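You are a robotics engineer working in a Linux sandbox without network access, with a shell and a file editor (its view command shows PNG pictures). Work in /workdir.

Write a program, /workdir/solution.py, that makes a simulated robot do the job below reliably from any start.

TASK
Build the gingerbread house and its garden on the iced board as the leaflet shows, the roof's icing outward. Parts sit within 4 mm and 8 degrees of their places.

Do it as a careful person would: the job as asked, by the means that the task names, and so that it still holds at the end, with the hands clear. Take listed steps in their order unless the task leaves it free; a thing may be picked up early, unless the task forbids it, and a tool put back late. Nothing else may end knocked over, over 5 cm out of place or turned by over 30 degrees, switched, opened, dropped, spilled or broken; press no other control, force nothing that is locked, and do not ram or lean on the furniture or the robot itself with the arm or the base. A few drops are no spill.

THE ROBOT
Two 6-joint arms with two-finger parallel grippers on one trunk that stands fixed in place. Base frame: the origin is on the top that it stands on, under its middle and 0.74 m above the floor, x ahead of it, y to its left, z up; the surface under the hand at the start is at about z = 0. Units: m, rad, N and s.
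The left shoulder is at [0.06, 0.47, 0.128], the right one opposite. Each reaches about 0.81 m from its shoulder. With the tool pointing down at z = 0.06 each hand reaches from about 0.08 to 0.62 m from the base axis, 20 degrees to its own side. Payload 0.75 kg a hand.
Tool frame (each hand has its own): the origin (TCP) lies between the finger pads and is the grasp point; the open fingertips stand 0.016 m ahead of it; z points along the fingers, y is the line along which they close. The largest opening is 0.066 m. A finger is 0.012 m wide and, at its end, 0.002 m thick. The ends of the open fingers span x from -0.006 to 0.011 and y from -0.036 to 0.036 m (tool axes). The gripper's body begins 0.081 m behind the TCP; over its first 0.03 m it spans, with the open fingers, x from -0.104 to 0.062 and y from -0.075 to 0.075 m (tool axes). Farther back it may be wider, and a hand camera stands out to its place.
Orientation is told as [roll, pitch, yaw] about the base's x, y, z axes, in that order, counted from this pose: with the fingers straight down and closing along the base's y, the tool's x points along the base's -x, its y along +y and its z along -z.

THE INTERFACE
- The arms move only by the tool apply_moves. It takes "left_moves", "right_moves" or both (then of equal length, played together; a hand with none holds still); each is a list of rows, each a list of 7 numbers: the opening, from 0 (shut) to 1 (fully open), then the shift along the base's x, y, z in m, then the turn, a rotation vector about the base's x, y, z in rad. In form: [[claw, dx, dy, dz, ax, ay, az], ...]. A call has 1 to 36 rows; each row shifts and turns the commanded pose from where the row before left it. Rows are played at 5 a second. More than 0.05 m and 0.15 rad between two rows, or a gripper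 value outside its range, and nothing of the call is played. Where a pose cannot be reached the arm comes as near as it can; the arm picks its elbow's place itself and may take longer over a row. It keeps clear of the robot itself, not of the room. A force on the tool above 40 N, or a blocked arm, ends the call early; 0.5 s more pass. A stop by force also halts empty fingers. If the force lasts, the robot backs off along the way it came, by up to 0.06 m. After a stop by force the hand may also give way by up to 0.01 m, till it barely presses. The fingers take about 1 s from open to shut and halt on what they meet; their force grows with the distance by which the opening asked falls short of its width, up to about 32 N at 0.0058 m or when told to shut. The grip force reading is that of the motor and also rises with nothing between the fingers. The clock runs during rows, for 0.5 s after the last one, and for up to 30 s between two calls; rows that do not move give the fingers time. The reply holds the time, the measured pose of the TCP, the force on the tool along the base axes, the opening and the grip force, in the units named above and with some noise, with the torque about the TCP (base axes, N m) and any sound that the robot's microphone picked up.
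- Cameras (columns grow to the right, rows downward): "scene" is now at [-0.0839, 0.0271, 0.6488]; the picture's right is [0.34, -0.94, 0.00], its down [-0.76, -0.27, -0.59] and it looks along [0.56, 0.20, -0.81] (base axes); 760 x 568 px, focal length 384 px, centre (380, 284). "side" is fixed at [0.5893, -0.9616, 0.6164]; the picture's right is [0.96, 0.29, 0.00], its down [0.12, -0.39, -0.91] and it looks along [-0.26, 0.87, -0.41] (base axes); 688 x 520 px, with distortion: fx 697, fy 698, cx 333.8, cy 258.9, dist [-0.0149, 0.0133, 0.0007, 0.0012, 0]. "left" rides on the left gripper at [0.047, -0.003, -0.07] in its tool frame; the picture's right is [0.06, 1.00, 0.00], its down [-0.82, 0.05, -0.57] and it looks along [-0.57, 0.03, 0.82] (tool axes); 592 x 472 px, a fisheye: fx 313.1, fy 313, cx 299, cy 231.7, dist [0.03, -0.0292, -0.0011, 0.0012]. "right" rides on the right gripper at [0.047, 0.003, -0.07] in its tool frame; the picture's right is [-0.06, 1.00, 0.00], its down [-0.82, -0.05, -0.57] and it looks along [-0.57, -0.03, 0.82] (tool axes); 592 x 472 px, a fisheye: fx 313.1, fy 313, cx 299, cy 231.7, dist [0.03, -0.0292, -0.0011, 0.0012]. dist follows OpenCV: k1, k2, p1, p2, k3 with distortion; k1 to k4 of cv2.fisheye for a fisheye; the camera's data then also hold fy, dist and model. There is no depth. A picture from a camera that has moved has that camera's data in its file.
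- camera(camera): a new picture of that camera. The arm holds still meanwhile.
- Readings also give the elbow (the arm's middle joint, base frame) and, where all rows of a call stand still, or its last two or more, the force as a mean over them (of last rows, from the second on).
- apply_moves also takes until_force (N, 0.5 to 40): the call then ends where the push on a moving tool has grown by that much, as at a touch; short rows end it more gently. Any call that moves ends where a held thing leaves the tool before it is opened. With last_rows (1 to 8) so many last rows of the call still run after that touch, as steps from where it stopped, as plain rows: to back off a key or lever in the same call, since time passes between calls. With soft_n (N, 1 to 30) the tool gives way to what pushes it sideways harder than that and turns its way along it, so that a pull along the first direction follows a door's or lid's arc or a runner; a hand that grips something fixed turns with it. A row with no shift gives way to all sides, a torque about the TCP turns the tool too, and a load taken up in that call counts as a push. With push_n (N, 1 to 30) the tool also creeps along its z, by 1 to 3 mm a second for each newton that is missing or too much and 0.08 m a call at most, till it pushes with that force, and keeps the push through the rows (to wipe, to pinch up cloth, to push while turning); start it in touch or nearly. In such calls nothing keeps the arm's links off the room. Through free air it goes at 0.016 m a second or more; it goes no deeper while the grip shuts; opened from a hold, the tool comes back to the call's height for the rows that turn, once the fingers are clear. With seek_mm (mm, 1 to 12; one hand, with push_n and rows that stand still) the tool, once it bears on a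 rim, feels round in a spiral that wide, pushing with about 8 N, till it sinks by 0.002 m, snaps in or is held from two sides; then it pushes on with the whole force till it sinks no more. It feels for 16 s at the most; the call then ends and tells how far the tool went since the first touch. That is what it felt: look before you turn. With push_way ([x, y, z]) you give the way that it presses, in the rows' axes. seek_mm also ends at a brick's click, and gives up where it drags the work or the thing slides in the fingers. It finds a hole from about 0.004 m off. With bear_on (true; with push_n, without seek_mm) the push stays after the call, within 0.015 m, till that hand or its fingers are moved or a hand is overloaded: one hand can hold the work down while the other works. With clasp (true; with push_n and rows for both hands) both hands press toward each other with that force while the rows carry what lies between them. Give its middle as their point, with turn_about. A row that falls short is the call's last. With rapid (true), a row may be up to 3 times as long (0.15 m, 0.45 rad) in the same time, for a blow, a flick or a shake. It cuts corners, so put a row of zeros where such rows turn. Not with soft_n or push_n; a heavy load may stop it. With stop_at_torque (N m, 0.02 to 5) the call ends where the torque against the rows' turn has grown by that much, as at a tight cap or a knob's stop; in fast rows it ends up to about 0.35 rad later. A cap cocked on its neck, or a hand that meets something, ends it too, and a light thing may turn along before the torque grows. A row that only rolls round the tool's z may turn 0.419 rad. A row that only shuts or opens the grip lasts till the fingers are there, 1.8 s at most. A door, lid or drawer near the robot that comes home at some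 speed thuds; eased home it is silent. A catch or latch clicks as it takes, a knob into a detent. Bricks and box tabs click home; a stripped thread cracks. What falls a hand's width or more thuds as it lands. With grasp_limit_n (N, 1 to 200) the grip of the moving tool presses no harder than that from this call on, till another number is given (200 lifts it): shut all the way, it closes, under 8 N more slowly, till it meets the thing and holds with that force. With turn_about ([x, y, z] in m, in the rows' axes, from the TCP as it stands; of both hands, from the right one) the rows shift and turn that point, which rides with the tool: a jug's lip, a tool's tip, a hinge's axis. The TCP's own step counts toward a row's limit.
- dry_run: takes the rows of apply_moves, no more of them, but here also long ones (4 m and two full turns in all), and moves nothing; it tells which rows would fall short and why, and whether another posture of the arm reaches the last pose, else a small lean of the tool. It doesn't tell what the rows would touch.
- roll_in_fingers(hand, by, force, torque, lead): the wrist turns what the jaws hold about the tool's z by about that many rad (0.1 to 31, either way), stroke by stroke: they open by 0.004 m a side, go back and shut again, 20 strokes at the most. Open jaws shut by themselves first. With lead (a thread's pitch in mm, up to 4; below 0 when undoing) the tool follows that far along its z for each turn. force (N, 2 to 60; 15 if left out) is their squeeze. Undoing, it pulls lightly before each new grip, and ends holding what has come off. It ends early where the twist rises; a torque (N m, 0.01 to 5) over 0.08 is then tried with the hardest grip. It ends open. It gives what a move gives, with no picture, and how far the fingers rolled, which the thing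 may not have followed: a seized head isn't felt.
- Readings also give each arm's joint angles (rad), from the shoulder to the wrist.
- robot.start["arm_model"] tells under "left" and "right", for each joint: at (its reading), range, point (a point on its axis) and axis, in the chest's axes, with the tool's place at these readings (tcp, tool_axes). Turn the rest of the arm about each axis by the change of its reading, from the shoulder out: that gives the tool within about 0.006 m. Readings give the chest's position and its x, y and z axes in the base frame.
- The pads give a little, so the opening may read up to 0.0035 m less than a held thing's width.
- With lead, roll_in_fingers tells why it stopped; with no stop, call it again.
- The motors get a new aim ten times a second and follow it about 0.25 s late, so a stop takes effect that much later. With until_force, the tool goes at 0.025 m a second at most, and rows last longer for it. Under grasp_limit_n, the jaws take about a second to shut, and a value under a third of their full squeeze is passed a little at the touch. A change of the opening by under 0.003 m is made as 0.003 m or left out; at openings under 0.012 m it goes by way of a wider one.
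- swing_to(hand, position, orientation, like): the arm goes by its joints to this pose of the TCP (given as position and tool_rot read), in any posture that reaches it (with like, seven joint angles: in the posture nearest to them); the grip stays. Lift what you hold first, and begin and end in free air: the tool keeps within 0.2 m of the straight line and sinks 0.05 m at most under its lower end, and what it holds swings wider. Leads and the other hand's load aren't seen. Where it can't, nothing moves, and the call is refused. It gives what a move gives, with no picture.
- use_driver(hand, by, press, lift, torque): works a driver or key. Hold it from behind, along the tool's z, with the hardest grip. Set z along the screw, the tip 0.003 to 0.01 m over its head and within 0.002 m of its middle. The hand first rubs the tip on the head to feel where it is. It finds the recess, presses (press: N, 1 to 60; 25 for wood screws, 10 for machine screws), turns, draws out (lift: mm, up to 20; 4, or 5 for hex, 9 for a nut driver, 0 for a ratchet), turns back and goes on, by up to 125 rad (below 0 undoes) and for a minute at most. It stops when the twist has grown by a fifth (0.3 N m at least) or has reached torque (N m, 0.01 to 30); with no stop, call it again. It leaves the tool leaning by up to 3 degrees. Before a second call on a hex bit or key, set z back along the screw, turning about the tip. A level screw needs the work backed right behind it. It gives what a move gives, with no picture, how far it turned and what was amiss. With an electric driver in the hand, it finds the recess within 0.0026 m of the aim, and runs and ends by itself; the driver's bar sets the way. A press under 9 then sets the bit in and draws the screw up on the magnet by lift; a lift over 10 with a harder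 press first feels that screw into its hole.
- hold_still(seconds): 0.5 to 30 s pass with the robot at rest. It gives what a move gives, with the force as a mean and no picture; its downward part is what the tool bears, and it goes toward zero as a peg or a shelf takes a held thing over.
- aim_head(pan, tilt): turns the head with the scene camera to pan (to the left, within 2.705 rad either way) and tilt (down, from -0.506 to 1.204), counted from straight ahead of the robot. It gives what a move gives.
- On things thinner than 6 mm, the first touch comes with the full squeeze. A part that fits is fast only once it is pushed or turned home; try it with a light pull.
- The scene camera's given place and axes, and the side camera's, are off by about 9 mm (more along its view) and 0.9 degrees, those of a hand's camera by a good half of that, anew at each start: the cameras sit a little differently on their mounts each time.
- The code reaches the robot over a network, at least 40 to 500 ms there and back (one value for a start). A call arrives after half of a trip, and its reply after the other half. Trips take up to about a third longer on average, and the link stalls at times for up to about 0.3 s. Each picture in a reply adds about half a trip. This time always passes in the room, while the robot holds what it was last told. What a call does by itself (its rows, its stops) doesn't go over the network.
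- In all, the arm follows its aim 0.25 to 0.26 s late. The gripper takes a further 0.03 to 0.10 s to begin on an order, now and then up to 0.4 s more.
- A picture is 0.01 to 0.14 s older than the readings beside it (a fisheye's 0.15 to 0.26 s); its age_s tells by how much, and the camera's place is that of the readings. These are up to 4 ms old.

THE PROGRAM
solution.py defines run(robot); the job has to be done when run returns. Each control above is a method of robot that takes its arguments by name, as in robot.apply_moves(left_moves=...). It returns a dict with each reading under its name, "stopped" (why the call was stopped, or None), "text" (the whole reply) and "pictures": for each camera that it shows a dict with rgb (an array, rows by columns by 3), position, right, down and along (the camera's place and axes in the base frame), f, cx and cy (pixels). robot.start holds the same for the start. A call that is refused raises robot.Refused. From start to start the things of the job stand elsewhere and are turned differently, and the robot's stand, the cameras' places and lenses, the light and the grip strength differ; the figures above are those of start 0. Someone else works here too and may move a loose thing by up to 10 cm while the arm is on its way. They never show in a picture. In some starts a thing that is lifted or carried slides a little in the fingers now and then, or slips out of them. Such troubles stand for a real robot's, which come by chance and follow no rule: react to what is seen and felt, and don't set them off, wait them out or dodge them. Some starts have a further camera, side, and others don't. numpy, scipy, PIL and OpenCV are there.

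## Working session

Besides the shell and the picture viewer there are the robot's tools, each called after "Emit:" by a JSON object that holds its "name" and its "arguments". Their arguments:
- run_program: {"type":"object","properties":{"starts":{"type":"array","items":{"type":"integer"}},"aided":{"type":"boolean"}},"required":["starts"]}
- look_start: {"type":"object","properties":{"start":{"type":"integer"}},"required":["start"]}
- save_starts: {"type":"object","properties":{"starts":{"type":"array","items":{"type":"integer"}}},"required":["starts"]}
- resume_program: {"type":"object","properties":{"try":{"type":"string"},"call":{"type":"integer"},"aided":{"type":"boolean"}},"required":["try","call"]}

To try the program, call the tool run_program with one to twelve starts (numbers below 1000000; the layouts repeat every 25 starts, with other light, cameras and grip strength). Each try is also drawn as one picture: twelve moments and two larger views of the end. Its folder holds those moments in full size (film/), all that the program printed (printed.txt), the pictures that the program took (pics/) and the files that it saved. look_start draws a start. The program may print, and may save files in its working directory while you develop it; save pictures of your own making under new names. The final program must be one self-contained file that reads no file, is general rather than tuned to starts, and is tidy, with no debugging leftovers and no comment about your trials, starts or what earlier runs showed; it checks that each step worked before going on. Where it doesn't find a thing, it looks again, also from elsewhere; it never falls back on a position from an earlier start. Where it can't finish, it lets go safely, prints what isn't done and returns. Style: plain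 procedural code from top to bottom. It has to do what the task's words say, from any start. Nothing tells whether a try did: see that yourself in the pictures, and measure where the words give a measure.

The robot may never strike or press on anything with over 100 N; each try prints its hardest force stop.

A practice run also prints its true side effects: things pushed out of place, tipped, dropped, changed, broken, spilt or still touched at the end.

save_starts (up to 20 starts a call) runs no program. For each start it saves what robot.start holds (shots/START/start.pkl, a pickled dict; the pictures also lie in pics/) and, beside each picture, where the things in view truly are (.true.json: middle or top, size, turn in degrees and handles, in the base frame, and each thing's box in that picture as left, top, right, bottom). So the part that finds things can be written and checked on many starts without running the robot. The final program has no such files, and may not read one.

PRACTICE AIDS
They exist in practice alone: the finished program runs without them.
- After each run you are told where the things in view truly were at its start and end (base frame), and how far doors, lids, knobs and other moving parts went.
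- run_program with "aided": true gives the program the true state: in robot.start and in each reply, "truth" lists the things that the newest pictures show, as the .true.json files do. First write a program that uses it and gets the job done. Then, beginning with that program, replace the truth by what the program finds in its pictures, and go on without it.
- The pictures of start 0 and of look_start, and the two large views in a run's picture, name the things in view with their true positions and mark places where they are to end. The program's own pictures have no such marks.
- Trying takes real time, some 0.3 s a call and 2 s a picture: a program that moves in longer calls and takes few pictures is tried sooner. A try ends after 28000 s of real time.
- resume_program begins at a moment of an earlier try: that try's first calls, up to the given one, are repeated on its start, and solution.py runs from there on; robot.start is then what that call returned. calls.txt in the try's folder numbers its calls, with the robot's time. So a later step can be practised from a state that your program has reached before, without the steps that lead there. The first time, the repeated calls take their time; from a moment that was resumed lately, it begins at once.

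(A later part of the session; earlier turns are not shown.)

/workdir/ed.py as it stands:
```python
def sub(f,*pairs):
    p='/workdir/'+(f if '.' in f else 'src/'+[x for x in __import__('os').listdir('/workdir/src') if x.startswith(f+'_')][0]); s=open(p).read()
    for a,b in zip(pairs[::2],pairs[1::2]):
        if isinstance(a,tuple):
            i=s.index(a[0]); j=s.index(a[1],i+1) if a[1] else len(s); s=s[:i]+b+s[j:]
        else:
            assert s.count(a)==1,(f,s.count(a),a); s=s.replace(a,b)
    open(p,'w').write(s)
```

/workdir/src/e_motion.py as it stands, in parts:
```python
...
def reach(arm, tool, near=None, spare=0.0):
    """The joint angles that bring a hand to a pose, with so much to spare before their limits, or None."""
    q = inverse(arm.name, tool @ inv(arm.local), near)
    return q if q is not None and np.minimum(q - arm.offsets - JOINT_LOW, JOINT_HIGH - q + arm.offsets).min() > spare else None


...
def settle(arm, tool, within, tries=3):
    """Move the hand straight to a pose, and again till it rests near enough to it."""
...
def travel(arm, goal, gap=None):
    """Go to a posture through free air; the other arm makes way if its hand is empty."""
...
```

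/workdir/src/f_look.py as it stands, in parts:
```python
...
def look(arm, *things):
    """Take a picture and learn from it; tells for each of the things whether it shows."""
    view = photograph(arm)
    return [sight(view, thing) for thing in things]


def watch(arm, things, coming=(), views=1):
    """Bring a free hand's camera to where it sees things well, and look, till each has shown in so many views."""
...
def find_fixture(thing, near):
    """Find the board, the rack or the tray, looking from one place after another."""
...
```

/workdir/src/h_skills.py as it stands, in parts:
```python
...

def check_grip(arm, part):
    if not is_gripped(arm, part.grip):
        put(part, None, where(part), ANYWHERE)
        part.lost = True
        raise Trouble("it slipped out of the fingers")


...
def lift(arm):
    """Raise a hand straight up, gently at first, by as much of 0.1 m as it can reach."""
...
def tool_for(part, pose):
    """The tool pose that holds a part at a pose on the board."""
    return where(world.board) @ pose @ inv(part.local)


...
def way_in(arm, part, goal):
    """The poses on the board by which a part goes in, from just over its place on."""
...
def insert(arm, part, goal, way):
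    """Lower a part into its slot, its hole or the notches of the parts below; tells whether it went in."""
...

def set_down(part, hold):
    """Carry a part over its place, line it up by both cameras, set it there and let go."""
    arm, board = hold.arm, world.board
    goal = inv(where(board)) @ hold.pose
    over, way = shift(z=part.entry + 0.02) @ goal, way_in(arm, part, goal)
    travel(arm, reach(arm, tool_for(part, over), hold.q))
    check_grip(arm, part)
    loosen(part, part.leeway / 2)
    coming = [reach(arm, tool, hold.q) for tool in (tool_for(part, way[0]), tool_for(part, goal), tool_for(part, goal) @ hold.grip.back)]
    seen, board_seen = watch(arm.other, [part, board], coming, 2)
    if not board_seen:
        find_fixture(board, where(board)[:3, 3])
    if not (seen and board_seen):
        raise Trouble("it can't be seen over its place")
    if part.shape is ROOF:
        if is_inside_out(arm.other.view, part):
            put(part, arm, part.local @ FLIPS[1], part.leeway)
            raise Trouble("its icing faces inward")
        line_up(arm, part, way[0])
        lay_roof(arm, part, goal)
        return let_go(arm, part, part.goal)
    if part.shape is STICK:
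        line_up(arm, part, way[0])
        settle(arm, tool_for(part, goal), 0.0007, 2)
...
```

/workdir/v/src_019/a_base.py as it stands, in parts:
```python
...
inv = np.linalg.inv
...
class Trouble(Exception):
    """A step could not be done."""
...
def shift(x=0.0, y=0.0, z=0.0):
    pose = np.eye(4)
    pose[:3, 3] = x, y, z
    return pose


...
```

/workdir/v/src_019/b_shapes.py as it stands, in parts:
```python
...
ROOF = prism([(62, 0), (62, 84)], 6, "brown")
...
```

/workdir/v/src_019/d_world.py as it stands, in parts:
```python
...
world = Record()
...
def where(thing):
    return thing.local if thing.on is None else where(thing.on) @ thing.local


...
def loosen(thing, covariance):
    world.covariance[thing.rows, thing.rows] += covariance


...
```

View /workdir/v/a.png

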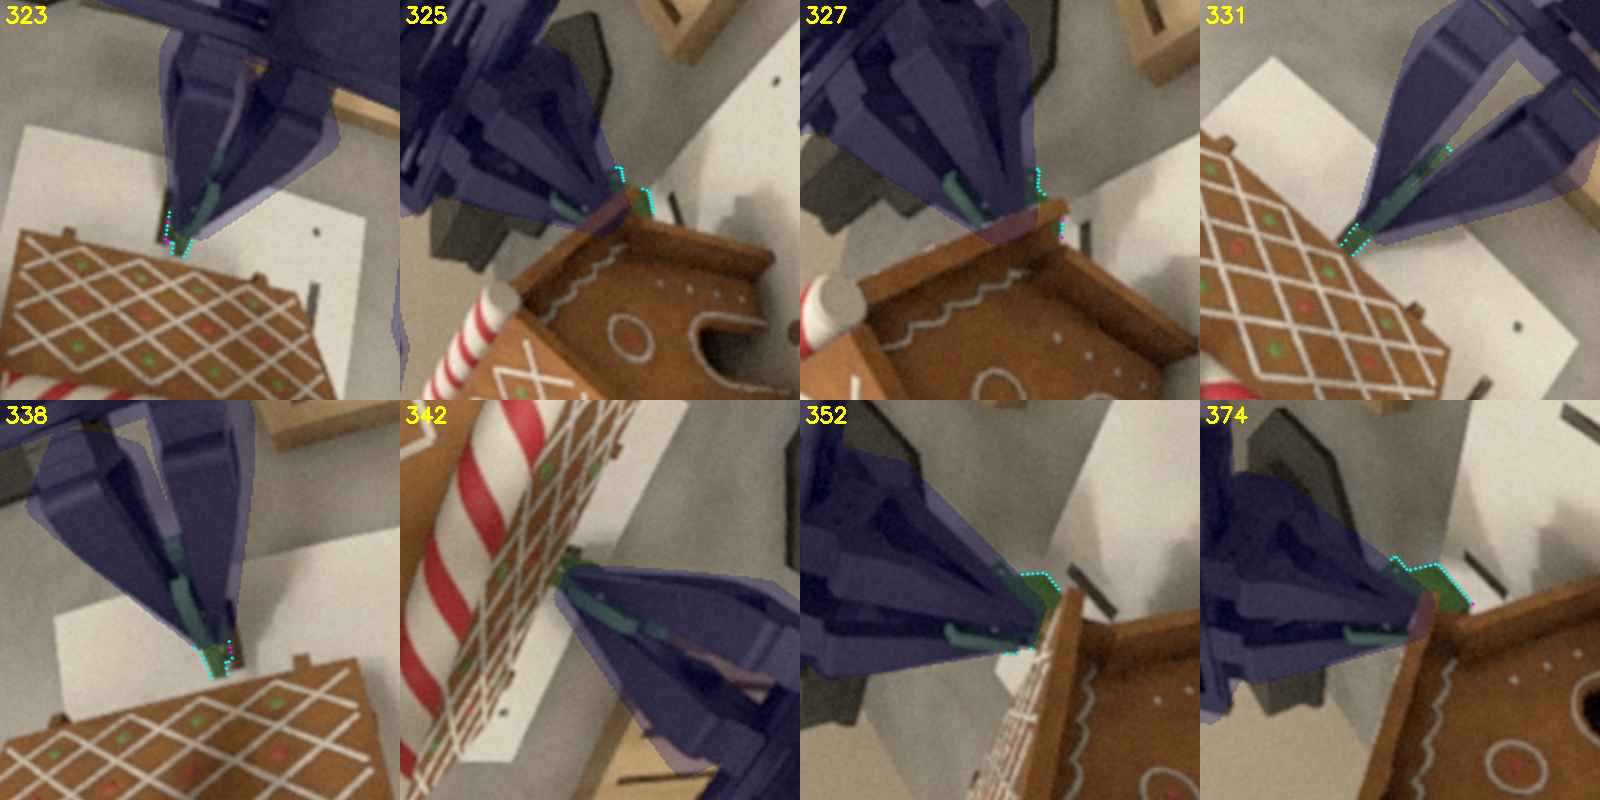

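```bash
cd /workdir && ./lg 022_start507 306 392 160 | grep -v "sight.*tray\|sight.*board"; echo; ./lg 022_start2001 680 742 160
```

```text
[306] sight 306r lower tree half ok 40/0.75s2 42/0.79s14 42/0.79s14 42/0.79s14 [-0.4 -0.1 0 -0.1 -0.5 0 ] eye-13,21,21
[307] glide l err [-0.1 -0.3 -0.4 0.1 0.2 0.1] F [13.5, -13.7, -1.3]
[308] glide l* err [0.5 -1.3 2.4 0 -0.1 0 ] F [-6.7, 6.2, 8.9]
[309] glide l* err [-1.3 -2.2 0.4 -0.3 -0.1 0.2] F [-10.6, 11.7, 1.5]
[310] glide l* err [-1 -0.8 0.9 -0.3 0 0.2] F [9.4, -9.5, -2.0]
[311] glide l* err [-1.3 -0.3 -1 -0.4 -0.1 -0.1] F [-9.6, 9.0, -0.6]
[312] glide l* err [-0.9 -0.2 1.1 -0.3 -0.1 -0.3] F [-11.1, 8.3, 2.8]
[313] sight 313r lower tree half ok 28/0.80s1 28/0.80s1 29/0.81s1 28/0.80s1 [0.4 0.1 -0.6 0.1 0.6 0 ] eye-11,24,21
[313] INSERT lower tree half True [-0.5 -0.1 0.6 -0.3 0.5 -0.3]
[315] glide l err [2.3 0.3 1.6 0.2 -0.2 0.3] F [-15.4, 12.2, -1.9]
[316] sight 316l lower tree half ok 34/0.61s2 [-0.7 -0.6 0.7 0.2 -0.3 -0.3] eye-10,0,11
[317] sight 317r lower tree half ok 77/0.91s1 [0.1 0.1 -0.3 0 0.1 0 ] eye-11,24,21
[317] RESULT lower tree half [-0.5 -0.6 0.3] 0.4 true (array([-0.4, -0.2, 0 ]), 0)
[317] === CK 317 take lower tree half left grip [6.9 0 29.2 0 135 0 ] cost 2.0 t 1234
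[319] travel left [271.8 -126.8 124.2] err [-0.5 -2 -0.5 0.3 -1 -0.2] cpu 0.2
[320] sight 320l lower tree half ok 64/0.89s0 [0.1 0.1 0.1 0 0 -0.1] eye-8,-4,19
[321] travel right [300.6 -298.8 269.6] err [-0.6 1.2 0.4 -0.2 -0.5 0.2] cpu 0.0
[323] travel left [325.9 -147.6 88.1] err [-1.4 0.6 0.2 0.1 -0.3 -0.1] cpu 0.1
[324] sight 324l lower tree half ok 65/0.88s2 [0 -0.2 -0.1 -0.1 0 -0.3] eye-11,0,8
[325] glide l err [1.1 0.2 1.2 -0.2 0.2 0.3] F [-5.1, 14.3, 0.4]
[326] glide l err [-1.5 -0.2 -2.1 0.1 0 0 ] F [-8.1, 18.7, 0.9]
[327] glide l err [-4.8 1.4 -1.6 -0.2 -0.8 -0.2] F [-1.7, 3.5, 2.7]
[328] glide l err [7.5 -0.1 3 0.1 0.8 0 ] F [1.9, -4.7, 3.6]
[329] sight 329l lower tree half ok 34/0.79s1 [-0.1 0 -0.1 0 0 0 ] eye-8,0,4
[330] glide l err [-2.9 -1 -2.2 -0.2 -0.2 0 ] F [8.1, -17.5, -2.2]
[330] PRINT lower tree half: the fingers didn't get around it
[331] glide l err [-1.8 -0.5 -0.1 0.1 -0.1 0 ] F [6.3, -16.5, -2.1]
[331] === CK 331 take lower tree half left grip [6.9 0 29.2 0 135 0 ] cost 2.0 t 1269
[332] travel left [286 -83.9 138.6] err [-1.5 -0.1 1.9 0 0.1 0.3] cpu 0.0
[333] sight 333l lower tree half ok 61/0.98s1 [0.2 0 0.2 0 0 0 ] eye-17,-5,15
[335] travel left [324.5 -145.9 87.3] err [0 -0.5 -0.5 -0.4 0 -0.1] cpu 0.0
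[336] sight 336l lower tree half ok 46/0.81s0 [0 0 -0.1 -0.1 0 0 ] eye-11,0,8
[337] glide l err [-0.8 0.5 -0.1 -0.2 -0.2 0.2] F [-7.5, 16.4, -0.1]
[338] glide l err [0.2 1.7 0 0.3 0 0 ] F [-8.4, 20.5, 0.2]
[339] glide l err [-2.1 -1.1 -1.1 0.3 -0.4 0 ] F [8.1, -16.1, -4.0]
[340] glide l err [-0.7 0.8 -0.3 -0.5 -0.2 0 ] F [-3.7, 8.9, 2.1]
[341] sight 341l lower tree half ok 35/0.90s2 [-0.1 0 -0.1 0 0 0 ] eye-8,0,5
[342] closed 0.0042 32.9
[343] === CK 343 hand_over lower tree half grip [-5.2 0 8.5 109.6 0 142.8] t 1295
[344] travel left [253.6 3 320.5] err [-13.7 5.9 0.2 -0.9 -1.4 -1.7] cpu 0.1
[345] travel right [194.6 -53 362 ] err [0.4 -0.8 -0.7 0.2 0.9 0.6] cpu 0.0
[346] sight 346r lower tree half ok 55/0.86s3 [3.1 1 2.9 0 -0.2 0.1] eye6,-14,11
[348] travel right [321.6 -68.7 350.7] err [-2.4 3.7 -0.3 -1.1 0.1 0.4] cpu 0.1
[349] sight 349r lower tree half ok 39/0.95s6 [-1.4 -0.1 -0.8 -0.1 0.1 0.6] eye17,5,1
[351] travel right [296.8 -38.5 305.3] err [-2.5 -1.7 0.7 0.1 -0.3 0.1] cpu 0.0
[352] sight 352r lower tree half NO 20/0.59s-1 eye-13,0,1
[353] glide r err [-1.1 -1.6 1.5 0.3 -0.1 0.1] F [-4.9, -5.1, -2.2]
[354] glide r err [1.4 2.1 -0.8 -0.6 0.3 0.2] F [-5.3, -5.3, -1.9]
[355] glide r err [-1.3 0.9 -0.4 -0.2 -0.2 -0.3] F [1.3, 1.6, 3.3]
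[356] glide r err [2 0.2 0.7 0 -0.2 -0.3] F [0.9, -0.5, 3.6]
[357] glide r err [-1.9 0.2 -0.9 0.2 0.2 0.4] F [-2.3, -1.0, 2.2]
[358] glide r err [1.9 -1.3 -1.4 -0.4 0.1 -0.1] F [10.6, 8.4, 0.7]
[359] sight 359r lower tree half ok 22/0.73s11 [2.7 -0.2 -1 0 -0.3 -0.7] eye-9,0,2
[360] glide r err [-1.6 1.8 0.1 -0.3 0 0.1] F [0.8, 2.0, -5.5]
[360] PRINT lower tree half: the fingers didn't get around it
[360] === CK 360 hand_over lower tree half grip [-1.7 0 6.8 0 60 0 ] t 1350
[361] travel right [299 -300.5 272.5] err [1 -0.5 -2.5 -0.1 -0.3 0.2] cpu 0.0
[363] travel left [289.2 -4.2 188.4] err [-0.9 5.5 2.5 -0.8 -0.7 0.8] cpu 0.1
[364] travel right [324.6 -63.4 214 ] err [1.5 0.7 0.3 -0.1 0 0.1] cpu 0.0
[365] sight 365r lower tree half ok 60/0.87s1 [-0.5 0.3 0.5 -0.1 0.6 0.1] eye1,12,-4
[366] travel right [317.8 -78.2 280.5] err [0 -1.5 0 0.5 -0.3 -0.3] cpu 0.0
[367] sight 367r lower tree half ok 35/0.85s6 [-0.9 0.3 0.2 -0.2 0 0.3] eye13,11,-6
[369] travel right [277.4 -56.5 225.4] err [0.1 0.7 0.7 -0.3 -0.2 0.1] cpu 0.0
[370] sight 370r lower tree half ok 25/0.76s3 [-1.4 0.2 0.5 0.1 0.1 -0.4] eye-8,0,-8
[371] glide r err [-0.5 0.1 -2 0.1 0 0.2] F [-3.2, -7.5, -2.4]
[372] glide r err [-1.2 0.1 -0.3 0.1 -0.3 0.1] F [-1.0, -1.4, 2.7]
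[373] glide r err [-1.2 -0.7 -0.7 0.2 0.2 0 ] F [-4.2, -6.2, -0.2]
[374] sight 374r lower tree half NO 10/0.48s-1 eye-5,0,-6
[377] closed 0.0046 10.0
[381] glide l err [1.7 0.7 -0.5 0.1 0.1 0 ] F [2.3, -4.8, -2.6]
[382] travel left [301.2 298.9 271 ] err [-1.2 -1.1 -1 0.9 0 0.1] cpu 0.0
[382] === CK 382 hand_over lower tree half grip [1 0 31.8 -178.5 0 23.5] t 1420
[383] travel right [294.7 -26.7 280.8] err [0.4 0.9 2.5 0.1 0 -0.1] cpu 0.0
[384] travel left [288.6 30 328.4] err [1.3 3.2 0.9 -0.4 -0.4 0.2] cpu 0.0
[385] sight 385l lower tree half ok 50/0.77s3 50/0.77s3 50/0.77s3 50/0.77s3 [0.7 -0.3 -1.4 -0.5 -0.9 -0.4] eye-8,6,10
[386] travel left [325.2 74.3 326 ] err [2 -2.1 -1.6 0.6 0.1 0.8] cpu 0.0
[387] sight 387l lower tree half ok 54/0.92s17 [0.6 -0.2 -0.6 0.8 0.3 0.3] eye-3,-5,18
[389] travel left [304.1 36.2 321.4] err [0.4 0.5 0.6 0.1 0 0.1] cpu 0.0
[390] sight 390l lower tree half NO 21/0.57s-1 eye7,0,13
[391] glide l err [0.1 -0.7 -1.1 0.3 0 0.1] F [-3.0, 4.3, -2.0]
[392] glide l err [0.9 -0.5 -1.6 -0.2 -0.1 0.1] F [1.1, -0.7, 4.6]

[680] sight 680l board NO 28/0.52s-1 28/0.53s-1 28/0.53s-1 28/0.52s-1 
[680] sight 680l yellow lollipop NO 33/0.77s26 eye-3,0,13
[681] glide l err [-0.4 1 -0.8 -0.1 0.1 -0.1] F [-0.1, 2.4, 1.7]
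[682] sight 682r board ok 188/0.94s2 [-0.1 0 0.1 0 0.1 0 ] 
[682] sight 682r yellow lollipop ok 23/0.72s2 24/0.75s2 22/0.69s2 23/0.72s3 [-0.2 -0.3 0.2 0.2 -0.1 0 ] eye12,9,16
[683] glide l err [0.9 -0.3 -0.5 0.1 0 0 ] F [-5.5, 13.1, 0.4]
[684] glide l err [-0.2 -0.2 1.1 0 0.1 0 ] F [5.4, -11.2, 0.3]
[685] glide l err [-0.4 -0.2 1.3 0 0.1 0 ] F [5.2, -13.5, 0.3]
[686] glide l* err [0.8 -0.1 0.6 0 -0.1 0 ] F [0.9, -3.3, 4.7]
[687] glide l* err [0.8 0.3 1.1 0 -0.1 0 ] F [0.8, -2.3, 7.4]
[688] sight 688r board ok 190/0.97s2 [-0.1 0 0.1 0 0 0 ] 
[688] sight 688r yellow lollipop ok 27/0.84s2 [0.8 1.1 0.9 1 0.2 0.1] eye12,9,17
[689] glide l* err [2.1 1.2 3.8 0.2 -0.5 0.1] F [2.7, -7.6, 12.9]
[689] INSERT yellow lollipop True [2.1 1.2 1.7 0.2 -0.5 0.1]
[691] glide l err [-0.2 0.6 1.3 0 0.1 0 ] F [0.0, 0.7, -5.2]
[692] sight 692l board NO 28/0.47s-1 28/0.46s-1 28/0.46s-1 28/0.46s-1 
[692] sight 692l yellow lollipop ok 43/0.77s4 38/0.76s4 42/0.75s4 33/0.73s5 [0 2 0 -0.1 1.5 0 ] eye-3,0,16
[693] sight 693r board ok 185/0.93s2 [0 0 0 0 0 -0] 
[693] sight 693r yellow lollipop ok 49/0.78s17 49/0.92s20 [0.3 -1 1.8 -0.2 -0.7 -0.1] eye12,9,17
[693] RESULT yellow lollipop [0.9 0.6 1.5] 0.9 true (array([-0.1, 0.3, 1 ]), 0)
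[693] === CK 693 take red lollipop right grip [-3.4 0 31.9 0 105 0 ] cost 3.6 t 2941
[694] travel right [468.9 -13.6 57.9] err [-3.5 0 -1.8 -0.1 -0.2 0.2] cpu 0.0
[695] sight 695r red lollipop ok 59/0.82s1 59/0.82s2 59/0.82s2 59/0.82s2 [-0.9 0.4 -0.1 0.1 0.3 0 ] eye-12,-1,12
[696] travel left [299.5 301.4 269.5] err [0.5 1.4 0.5 0.3 0.2 0.3] cpu 0.1
[698] travel right [446.1 33.6 51.4] err [1.4 -1.7 -0.8 -0.1 -0.1 0.2] cpu 0.2
[699] sight 699r red lollipop ok 36/0.67s3 43/0.78s23 46/0.84s23 44/0.81s34 [4.5 0.7 -0.8 0.8 -6.5 0 ] eye-12,0,1
[700] glide r err [-0.8 0.4 -0.5 0.1 0 0 ] F [-12.1, -17.1, -2.4]
[700] PRINT red lollipop: the right hand can't get there in a straight line
[700] === CK 700 take red lollipop right grip [-2.1 0 59.1 0 135 0 ] cost 3.4 t 2980
[701] travel right [477.8 -29 65.4] err [-4.6 0.9 -5 -0.7 -0.8 0.1] cpu 0.1
[702] sight 702r red lollipop ok 54/0.84s22 56/0.85s22 56/0.85s22 56/0.85s22 [-4.5 -0.7 0.2 -1 6.9 0 ] eye-10,-3,17
[704] travel right [471.1 -3.2 38.4] err [-0.2 1.9 -0.4 -0.1 0.2 0 ] cpu 0.1
[705] sight 705r red lollipop ok 60/0.81s2 60/0.81s2 60/0.81s2 60/0.81s2 [-1 0.4 0.6 0.3 0.2 0 ] eye-11,0,10
[706] glide r err [0.7 -0.2 -0.3 0.1 0.1 -0.1] F [-0.2, -1.0, 3.4]
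[707] glide r err [-0.2 3.3 -3.5 -0.3 0 0.7] F [-3.2, -4.9, 2.6]
[708] glide r err [-0.2 4 -3.3 -0.9 0.5 0.6] F [8.7, 4.1, 7.6]
[709] glide r err [0.1 3.7 -3.1 -0.6 0.1 -0.1] F [-5.6, -4.9, 7.2]
[710] sight 710r red lollipop ok 60/0.85s2 [-0.5 0.2 0.5 0.1 0.2 0 ] eye-9,0,8
[711] glide r err [0.4 -7.2 8.1 1.2 -1 -1.3] F [13.4, 12.1, -5.2]
[711] PRINT red lollipop: the fingers didn't get around it
[711] === CK 711 take red lollipop right grip [-5.3 0 32.4 142.8 0 109.6] cost 3.1 t 3023
[712] travel right [463.5 2.7 54.5] err [-7.8 -0.4 5.3 0.1 -1.9 -0.8] cpu 0.0
[713] sight 713r red lollipop ok 62/0.83s3 [0 1.4 -0.2 0.4 -0.1 0.1] eye-10,7,8
[716] travel right [436.9 33.3 47.7] err [1.2 0.6 0.8 -0.1 0.1 -0.2] cpu 0.1
[717] sight 717r red lollipop ok 54/0.79s4 52/0.70s6 53/0.78s4 53/0.72s7 [0.9 -1.3 1.6 -0.3 -0.3 -0.1] eye-10,0,10
[718] glide r err [0.7 3.9 2.5 -0.6 0.2 0.1] F [-7.3, -11.2, 1.8]
[719] glide r err [-0.5 -3.4 -2 0.3 -0.3 0.1] F [4.9, 7.7, -4.1]
[720] glide r err [0.6 -1.1 1.7 0.3 -0.3 0 ] F [0.3, -1.4, 2.0]
[721] glide r err [2.7 -3.7 -4.5 0.2 0.1 0.1] F [-6.7, -12.2, 6.4]
[722] glide r err [2.9 -4.5 -2.5 0.4 0.2 0.9] F [-6.0, -12.4, 8.5]
[723] glide r err [2.6 -5.1 -1.7 0.6 -0.1 -0.1] F [-0.9, -3.8, 13.0]
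[724] sight 724r red lollipop ok 42/0.75s5 43/0.77s5 43/0.77s5 43/0.77s5 [0.4 0.3 0.3 0.3 -0.1 0 ] eye-7,0,10
[725] glide r err [-8.2 13.9 6.6 -1.2 0.2 -1.1] F [8.3, 13.4, -4.9]
[725] PRINT red lollipop: the fingers didn't get around it
[726] glide r err [1.9 -0.2 -0.2 0 0 0.2] F [9.1, 12.4, -4.9]
[726] === CK 726 take red lollipop right grip [-3 0 32.8 155.9 0 90 ] cost 3.2 t 3084
[727] travel right [432.9 -0.3 67 ] err [0.8 -2.9 -0.6 0 0 -0.1] cpu 0.0
[728] sight 728r red lollipop ok 57/0.92s2 [1 -0.1 0.5 -0.1 -0.2 0 ] eye-9,-4,15
[730] travel right [450.9 25.1 55.8] err [0.1 0 -0.2 -0.2 0 -0.1] cpu 0.1
[731] sight 731r red lollipop ok 44/0.71s13 49/0.79s10 43/0.69s13 48/0.77s10 [0 0.5 -0.3 0.5 -0.1 0 ] eye-8,0,13
[732] glide r err [-2.3 -0.6 -0.5 0.3 -0.1 -0.6] F [-5.4, -5.8, 1.6]
[733] glide r err [-0.5 -0.9 -0.3 0.4 -0.2 0.3] F [-5.6, -5.5, 1.9]
[734] glide r err [1.2 -0.5 -2.1 0 0 0.8] F [-10.6, -13.5, 4.1]
[735] glide r err [0.1 -2.4 -1.2 0.5 0 -0.3] F [-1.6, -2.7, 5.1]
[736] glide r err [0.1 -1.9 -1.2 0.1 -0.1 -0.2] F [3.2, 2.2, 5.1]
[737] sight 737r red lollipop ok 43/0.80s2 43/0.80s2 43/0.80s2 43/0.80s2 [0.5 0.1 -0.2 0.1 0 0 ] eye-5,0,11
[738] closed 0.0028 32.5
[739] === CK 739 hand_over red lollipop grip [-0.8 0 59.9 0 165 0 ] t 3127
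[740] travel right [262.8 12.5 231.9] err [4.7 -3.7 -0.7 0 -0.4 -0.6] cpu 0.1
[741] travel left [288.6 72.8 254.7] err [-0.3 -0.2 1.8 0.4 0 0.1] cpu 0.0
[742] sight 742l red lollipop ok 40/0.77s7 40/0.77s7 40/0.77s7 40/0.77s7 [-2.9 -1.7 1.1 -0.4 -3.1 0.1] eye1,-11,10
```

```bash
cd /workdir && for r in runs/022_*; do echo "$r"; grep -E "(INSERT|RESULT) (door|window|pointed)" $r/log.txt | head -8 | sed -E 's/ +/ /g; s/\[ /[/g; s/array//; s/tree half//; s/gable//' | paste - - | cut -c1-170; done
```

```text
runs/022_start1000
[138] INSERT door  True [0.6 -0.8 0.1 -0.4 -0.3 0.1]	[142] RESULT door  [-0.8 0.1 0.8] 0.3 true (([-0.7, -1. , 0.5]), 0)
[167] INSERT window  True [-0.9 0.2 1. 0.3 0.1 -0.1]	[171] RESULT window  [-0.6 0.3 0.4] 0.2 true (([-0.4, 0.2, 0.5]), 0)
[430] INSERT pointed  True [0.8 -0.7 0.8 -0. -0.4 0.2]	[434] RESULT pointed  [0.4 0.9 -0. ] 0.5 true (([1.1, 0.5, 0. ]), 0)
[466] INSERT pointed  True [0.2 -0.4 0.4 -0.1 -0.5 -0.5]	[470] RESULT pointed  [0.1 -0.1 1.2] 1.2 true (([0.4, -0.5, 0. ]), 0)
runs/022_start115
[161] INSERT door  True [-0.2 1.1 0.3 0.1 -0.2 -0.1]	[165] RESULT door  [0.7 1.6 0.3] 0.3 true (([0.9, 2. , 0.5]), 0)
[195] INSERT window  True [1.1 0.1 0.4 0. -0.1 -0.1]	[199] RESULT window  [1.8 0.3 0.1] 0.2 true (([2.1, -0. , 0.5]), 0)
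[401] INSERT pointed  True [-0.8 0.4 0.1 0.1 1.3 -0.2]	[405] RESULT pointed  [-0.4 -0.3 0.3] 0.4 true (([0.3, -0.4, 0. ]), 0)
[435] INSERT pointed  True [-1.5 -1.4 1.3 -0.2 0.1 -0. ]	[439] RESULT pointed  [0. 1.4 0.5] 1.5 true (([0.3, 1.4, 0. ]), 2)
runs/022_start2001
[141] INSERT door  True [0. 0.4 0.8 -0. 0.1 -0.2]	[145] RESULT door  [-0.3 -0.4 0.6] 0.5 true (([-0.4, -1. , 0.5]), 0)
[173] INSERT window  True [1.6 1.8 0.9 0.3 -0.3 -0.2]	[177] RESULT window  [0.7 2. -0.5] 0.6 true (([1.3, 1. , 0.5]), 0)
[496] INSERT pointed  True [-1.5 1.7 -0.2 0.3 0. -0.3]	[500] RESULT pointed  [1.3 1.7 0.2] 0.9 true (([0.6, 1.2, 0. ]), 1)
[530] INSERT pointed  True [-1.1 -0. -0.5 -0.1 0.3 0.1]	[534] RESULT pointed  [-0.2 1.2 0.2] 0.4 true (([-0.3, 0.8, 0. ]), 0)
runs/022_start216
[137] INSERT door  True [-0.7 -0.2 0.2 -0. 0.4 -0. ]	[141] RESULT door  [-0.1 0.3 -0.3] 0.3 true (([0.2, -0. , 0.5]), 0)
[169] INSERT window  True [1.6 1.7 1. 0.7 -0.5 -0.3]	[173] RESULT window  [-0. 1.2 0.2] 0.4 true (([0.4, 1.2, 0.5]), 0)
[367] INSERT pointed  True [0.5 0.2 1. -0. 0.1 -0.1]	[371] RESULT pointed  [0.4 -0. 1.3] 0.9 true (([0.2, 0.6, 0. ]), 0)
[401] INSERT pointed  True [0.6 -0.3 0.6 -0. -0.4 0.1]	[405] RESULT pointed  [0.3 -0.1 0.6] 0.3 true (([0.6, -0.6, 0. ]), 0)
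runs/022_start3002
[158] INSERT door  True [-0.5 -1. 1.1 -0.1 0.2 0.2]	[162] RESULT door  [-0.4 -1.8 0.4] 0.2 true (([-0.1, -2. , 0.5]), 0)
[193] INSERT window  True [-1.2 -1.1 0.4 -0.2 0.2 0.3]	[197] RESULT window  [0.5 1.2 -0.7] 0.5 true (([1.7, -0. , 0.5]), 0)
[398] INSERT pointed  True [0. 0.8 0.9 0. -0. -0.4]	[402] RESULT pointed  [0.5 -0. 0.3] 0.5 true (([1.2, -0.9, 0. ]), 0)
[431] INSERT pointed  True [-0.1 0.4 0.5 0.5 -0.3 0.3]	[435] RESULT pointed  [-0.8 -1.1 0.5] 1.8 true (([-0.8, -1.1, 0. ]), 0)
runs/022_start31017
[154] INSERT door  True [0. -0.3 1.1 -0.2 0.1 0.1]	[158] RESULT door  [0.6 0.3 0.5] 0.2 true (([0.7, -0. , 0.5]), 0)
[187] INSERT window  True [-0.7 0.5 0.3 -0.1 0.5 -0.3]	[191] RESULT window  [-0.2 -0.1 0.3] 0.5 true (([0.2, 0. , 0.5]), 0)
[409] INSERT pointed  True [0.8 1.1 0.6 0. -0.3 0.4]	[413] RESULT pointed  [0.5 0.4 -0.6] 0.8 true (([0.6, 1. , 0. ]), 0)
[443] INSERT pointed  True [1.5 1.6 0.9 0.4 0.4 -0.3]	[447] RESULT pointed  [0.1 1. -0.2] 1.6 true (([-0.3, 2. , 0. ]), 1)
runs/022_start40003
[144] INSERT door  True [1. 0.1 1.2 -0. -0.2 -0.3]	[148] RESULT door  [1.2 0.5 1.1] 0.1 true (([0.9, 1. , 0.5]), 0)
[174] INSERT window  True [0.1 1.2 0.2 0.4 0. -0.1]	[178] RESULT window  [0.3 -0.4 0.3] 0.2 true (([-0.4, -1. , 0.5]), 0)
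[372] INSERT pointed  True [1.7 -0.1 0.8 0. -0.4 0.2]	[376] RESULT pointed  [0. 1.6 0.7] 1.7 true (([0.2, 0.9, 0. ]), 0)
[405] INSERT pointed  True [0.7 -1.2 1.2 -0.4 0.2 -0.4]	[409] RESULT pointed  [0.6 1.1 -0.8] 0.3 true (([0.2, 2.1, 0. ]), 0)
runs/022_start507
[141] INSERT door  True [0.1 0.5 0. 0.2 -0.1 -0.2]	[145] RESULT door  [-0.6 0.3 0.4] 0.5 true (([0. , -0.2, 0.5]), 0)
[174] INSERT window  True [-0.4 -1.1 0.3 -0.2 0.3 -0.1]	[178] RESULT window  [-0.2 -0.3 0.4] 0.4 true (([0.5, -0.7, 0.5]), 0)
[457] INSERT pointed  True [-0.4 0.8 0.7 0.2 -0.5 -0.3]	[461] RESULT pointed  [-0.4 0.3 -0.2] 1.3 true (([0.4, 0.9, 0. ]), 1)
[491] INSERT pointed  True [-1.4 -0. 0.6 -0.1 0.2 -0.2]	[495] RESULT pointed  [0.3 1.1 0.7] 1.4 true (([-0.2, 1.8, 0. ]), 1)
runs/022_start60008
[144] INSERT door  True [0.5 0.2 0.8 0.3 0.2 -0. ]	[148] RESULT door  [-0.1 -0.9 1.5] 0.5 true (([-0.5, -0. , 0.5]), 0)
[177] INSERT window  True [-0.1 -0.7 0.6 0.2 -0.1 -0.5]	[181] RESULT window  [-2.2 -0.4 -1.2] 0.6 true (([-1.2, -1. , 0.5]), 0)
[386] INSERT pointed  True [0.7 0.8 0.6 0.1 -0.1 0.1]	[390] RESULT pointed  [-0.2 -1.7 0.3] 0.7 true (([0.2, -3.5, 0. ]), 0)
[420] INSERT pointed  True [1.2 -0.1 0.8 -0. -0. -0.4]	[424] RESULT pointed  [-0.3 1. 0.5] 0.9 true (([-0.9, 2.5, 0. ]), 0)
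runs/022_start709
[141] INSERT door  True [-0.2 -1.6 0.2 -0.3 0.3 -0.1]	[145] RESULT door  [1.7 -0.7 0.6] 0.3 true (([1.1, -1. , 0.5]), 0)
[175] INSERT window  True [-1.2 -1.2 0.7 -0.3 0.4 0.1]	[179] RESULT window  [0.7 0.9 0.5] 0.3 true (([1.6, 1. , 0.5]), 0)
[380] INSERT pointed  True [0.4 -0. 0.6 0.1 -0.9 0.1]	[384] RESULT pointed  [0.4 0.5 0.2] 0.7 true (([0.9, 0.4, 0. ]), 0)
[412] INSERT pointed  True [0.3 1.3 0.4 0.2 -0.1 0. ]	[416] RESULT pointed  [-1.2 1. -0.4] 1.0 true (([-1.1, 0.6, 0. ]), 0)
runs/022_start811
[139] INSERT door  True [0.4 0.7 2. 0.1 -0.3 0.1]	[143] RESULT door  [-0.4 0.2 1.5] 0.4 true (([0.1, 1. , 0.5]), 0)
[170] INSERT window  True [-3.4 0.5 -0.1 0. 0.2 0.7]	[174] RESULT window  [1. 0.7 -0. ] 0.8 true (([2.2, 0.1, 0.5]), 0)
[393] INSERT pointed  True [2.3 0.7 1.3 -0. -0.3 -0.2]	[397] RESULT pointed  [0.8 -2. -0.5] 0.4 true (([0.2, -2.7, 0. ]), 0)
[429] INSERT pointed  True [-0.8 -0.8 0.7 -0.3 0.3 -0.2]	[433] RESULT pointed  [0.2 1.7 0.2] 0.8 true (([-0.5, 0.9, 0. ]), 0)
runs/022_start900013
[158] INSERT door  True [4.5 -0.2 0.2 0.1 -1.1 0. ]	[162] RESULT door  [-2. 0.1 0.6] 0.2 true (([-1.6, 0.1, 0.5]), 0)
[192] INSERT window  True [0.8 -0.3 2. 0. -0.4 0.1]	[196] RESULT window  [0. 0.2 0.6] 0.1 true (([0.2, 0.1, 0.5]), 0)
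[358] INSERT pointed  True [1. 0.9 0.6 0.5 -0.3 0.2]	[362] RESULT pointed  [0.7 -0. -0.5] 1.1 true (([1.9, -1.1, 0. ]), 0)
[546] RESULT door  [-1.8 0.1 0.4] 0.2 true (([-0.6, 0. , 0.5]), 0)	[546] RESULT window  [0. 0.2 0.5] 0.2 true (([-0.8, 0.2, 0.5]), 0)
```

```bash
cd /workdir && cat > /tmp/e.py <<'E'
import sys; sys.path.insert(0,'/workdir')
from ed import sub
sub('h',('def set_down','    if part.shape is ROOF:\n        if is_inside_out'),'''def show(part, coming):
    """Let the free hand see a held part and the board; where the house hides the part, raise it for that."""
    arm, board = part.on, world.board
    check_grip(arm, part)
    loosen(part, part.leeway / 2)
    seen, board_seen = watch(arm.other, [part, board], coming, 2)
    if not seen:
        lift(arm)
        seen = watch(arm.other, [part, board], coming, 2)[0]
        travel(arm, coming[0])
        board_seen = watch(arm.other, [part, board], coming)[1]
    if not board_seen:
        find_fixture(board, where(board)[:3, 3])
    if not (seen and board_seen):
        raise Trouble("it can't be seen over its place")


def centre(arm, part, goal):
    """Hold a part that crosses others exactly in its place, so that it doesn't leave them leaning."""
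    pose = shift(z=0.0015) @ goal
    settle(arm, tool_for(part, pose), 0.0008, 2)
    look(arm.other, world.board, part)
    settle(arm, tool_for(part, pose), 0.0008, 2)


def set_down(part, hold):
    """Carry a part over its place, line it up by both cameras, set it there and let go."""
    arm, goal = hold.arm, inv(where(world.board)) @ hold.pose
    way = way_in(arm, part, goal)
    tools = [tool_for(part, pose) for pose in (shift(z=part.entry + 0.02) @ goal, way[0], goal)]
    coming = [reach(arm, tool, hold.q) for tool in tools + [tools[2] @ hold.grip.back]]
    travel(arm, coming[0])
    show(part, coming)
''','''            check_grip(arm, part)
            loosen(part, part.leeway / 2)
            watch(arm.other, [part, board], coming, 2)
        else:
            raise Trouble("it doesn't go in")
''','''            show(part, coming)
        else:
            raise Trouble("it doesn't go in")
        if part.entry > 0.01:
            centre(arm, part, goal)
''')
E
python3 /tmp/e.py; sed -n '/^def set_down/,/^def nudge/p' src/h_skills.py; for r in 022_start115 022_start1000 022_start2001 022_start216; do echo $r; grep -E "INSERT.*False" runs/$r/log.txt | sed -E 's/ +/ /g'; done
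```

```text
def set_down(part, hold):
    """Carry a part over its place, line it up by both cameras, set it there and let go."""
    arm, goal = hold.arm, inv(where(world.board)) @ hold.pose
    way = way_in(arm, part, goal)
    tools = [tool_for(part, pose) for pose in (shift(z=part.entry + 0.02) @ goal, way[0], goal)]
    coming = [reach(arm, tool, hold.q) for tool in tools + [tools[2] @ hold.grip.back]]
    travel(arm, coming[0])
    show(part, coming)
    if part.shape is ROOF:
        if is_inside_out(arm.other.view, part):
            put(part, arm, part.local @ FLIPS[1], part.leeway)
            raise Trouble("its icing faces inward")
        line_up(arm, part, way[0])
        lay_roof(arm, part, goal)
        return let_go(arm, part, part.goal)
    if part.shape is STICK:
        line_up(arm, part, way[0])
        settle(arm, tool_for(part, goal), 0.0007, 2)
    else:
        for aside in ASIDES:
            if insert(arm, part, goal, [goal @ shift(*aside) @ inv(goal) @ pose for pose in way]):
                break
            glide(arm, shift(z=part.entry + 0.015 - sunk(part, goal)) @ where(arm), step=0.005)
            show(part, coming)
        else:
            raise Trouble("it doesn't go in")
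        if part.entry > 0.01:
            centre(arm, part, goal)
    set_gap(arm, part.grip.gap)
    let_go(arm, part, part.goal if part.shape is STICK else goal)


def nudge(part):
022_start115
[508] INSERT fence False [ 2. -1.2 5. -0.4 -1.1 -0.2]
[527] INSERT fence False [ 3.2 -2.3 7.4 -0.3 -0.3 -0.6]
[546] INSERT fence False [ 5. -0.6 7. -0.4 -0.6 -0. ]
[566] INSERT fence False [ 3.1 -6.2 8.6 -1.1 -0.5 -0. ]
022_start1000
[506] INSERT gingerbread man False [-0.8 -0.7 6.5 0. 0.2 -0.2]
[525] INSERT gingerbread man False [-4.8 -0.6 7.6 -0.4 1.1 0.1]
[545] INSERT gingerbread man False [-2.3 0.8 8.1 0.1 -0.3 -0.3]
[700] INSERT yellow lollipop False [ 1.9 1.2 7.6 0.5 -1.9 0.4]
022_start2001
[327] INSERT lower tree half False [ 3.6 2.9 8.4 0.9 -1.1 0.5]
[352] INSERT lower tree half False [ 5.3 2.2 8.8 0.8 -1.1 0.8]
[376] INSERT lower tree half False [ 6.8 3.2 8.4 0.7 -1.4 0.3]
[442] INSERT lower tree half False [ 5.1 -3.8 8.2 -0.7 -0.8 -0.3]
[563] INSERT gingerbread man False [ 3.9 4.4 7.8 0.7 -0.4 0.6]
[614] INSERT fence False [ 3.4 -2.7 8. -0.1 -0.4 -0.3]
022_start216
[436] INSERT gingerbread man False [2.9 4.1 8.7 0.6 2.4 0.7]
[455] INSERT gingerbread man False [1.6 4.7 8.3 0.4 2.8 1. ]
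[474] INSERT gingerbread man False [3.2 5.5 8.8 0.4 2.6 0.7]
[634] INSERT red lollipop False [-1.7 1. 6.4 4.9 -0.8 -0.2]
```

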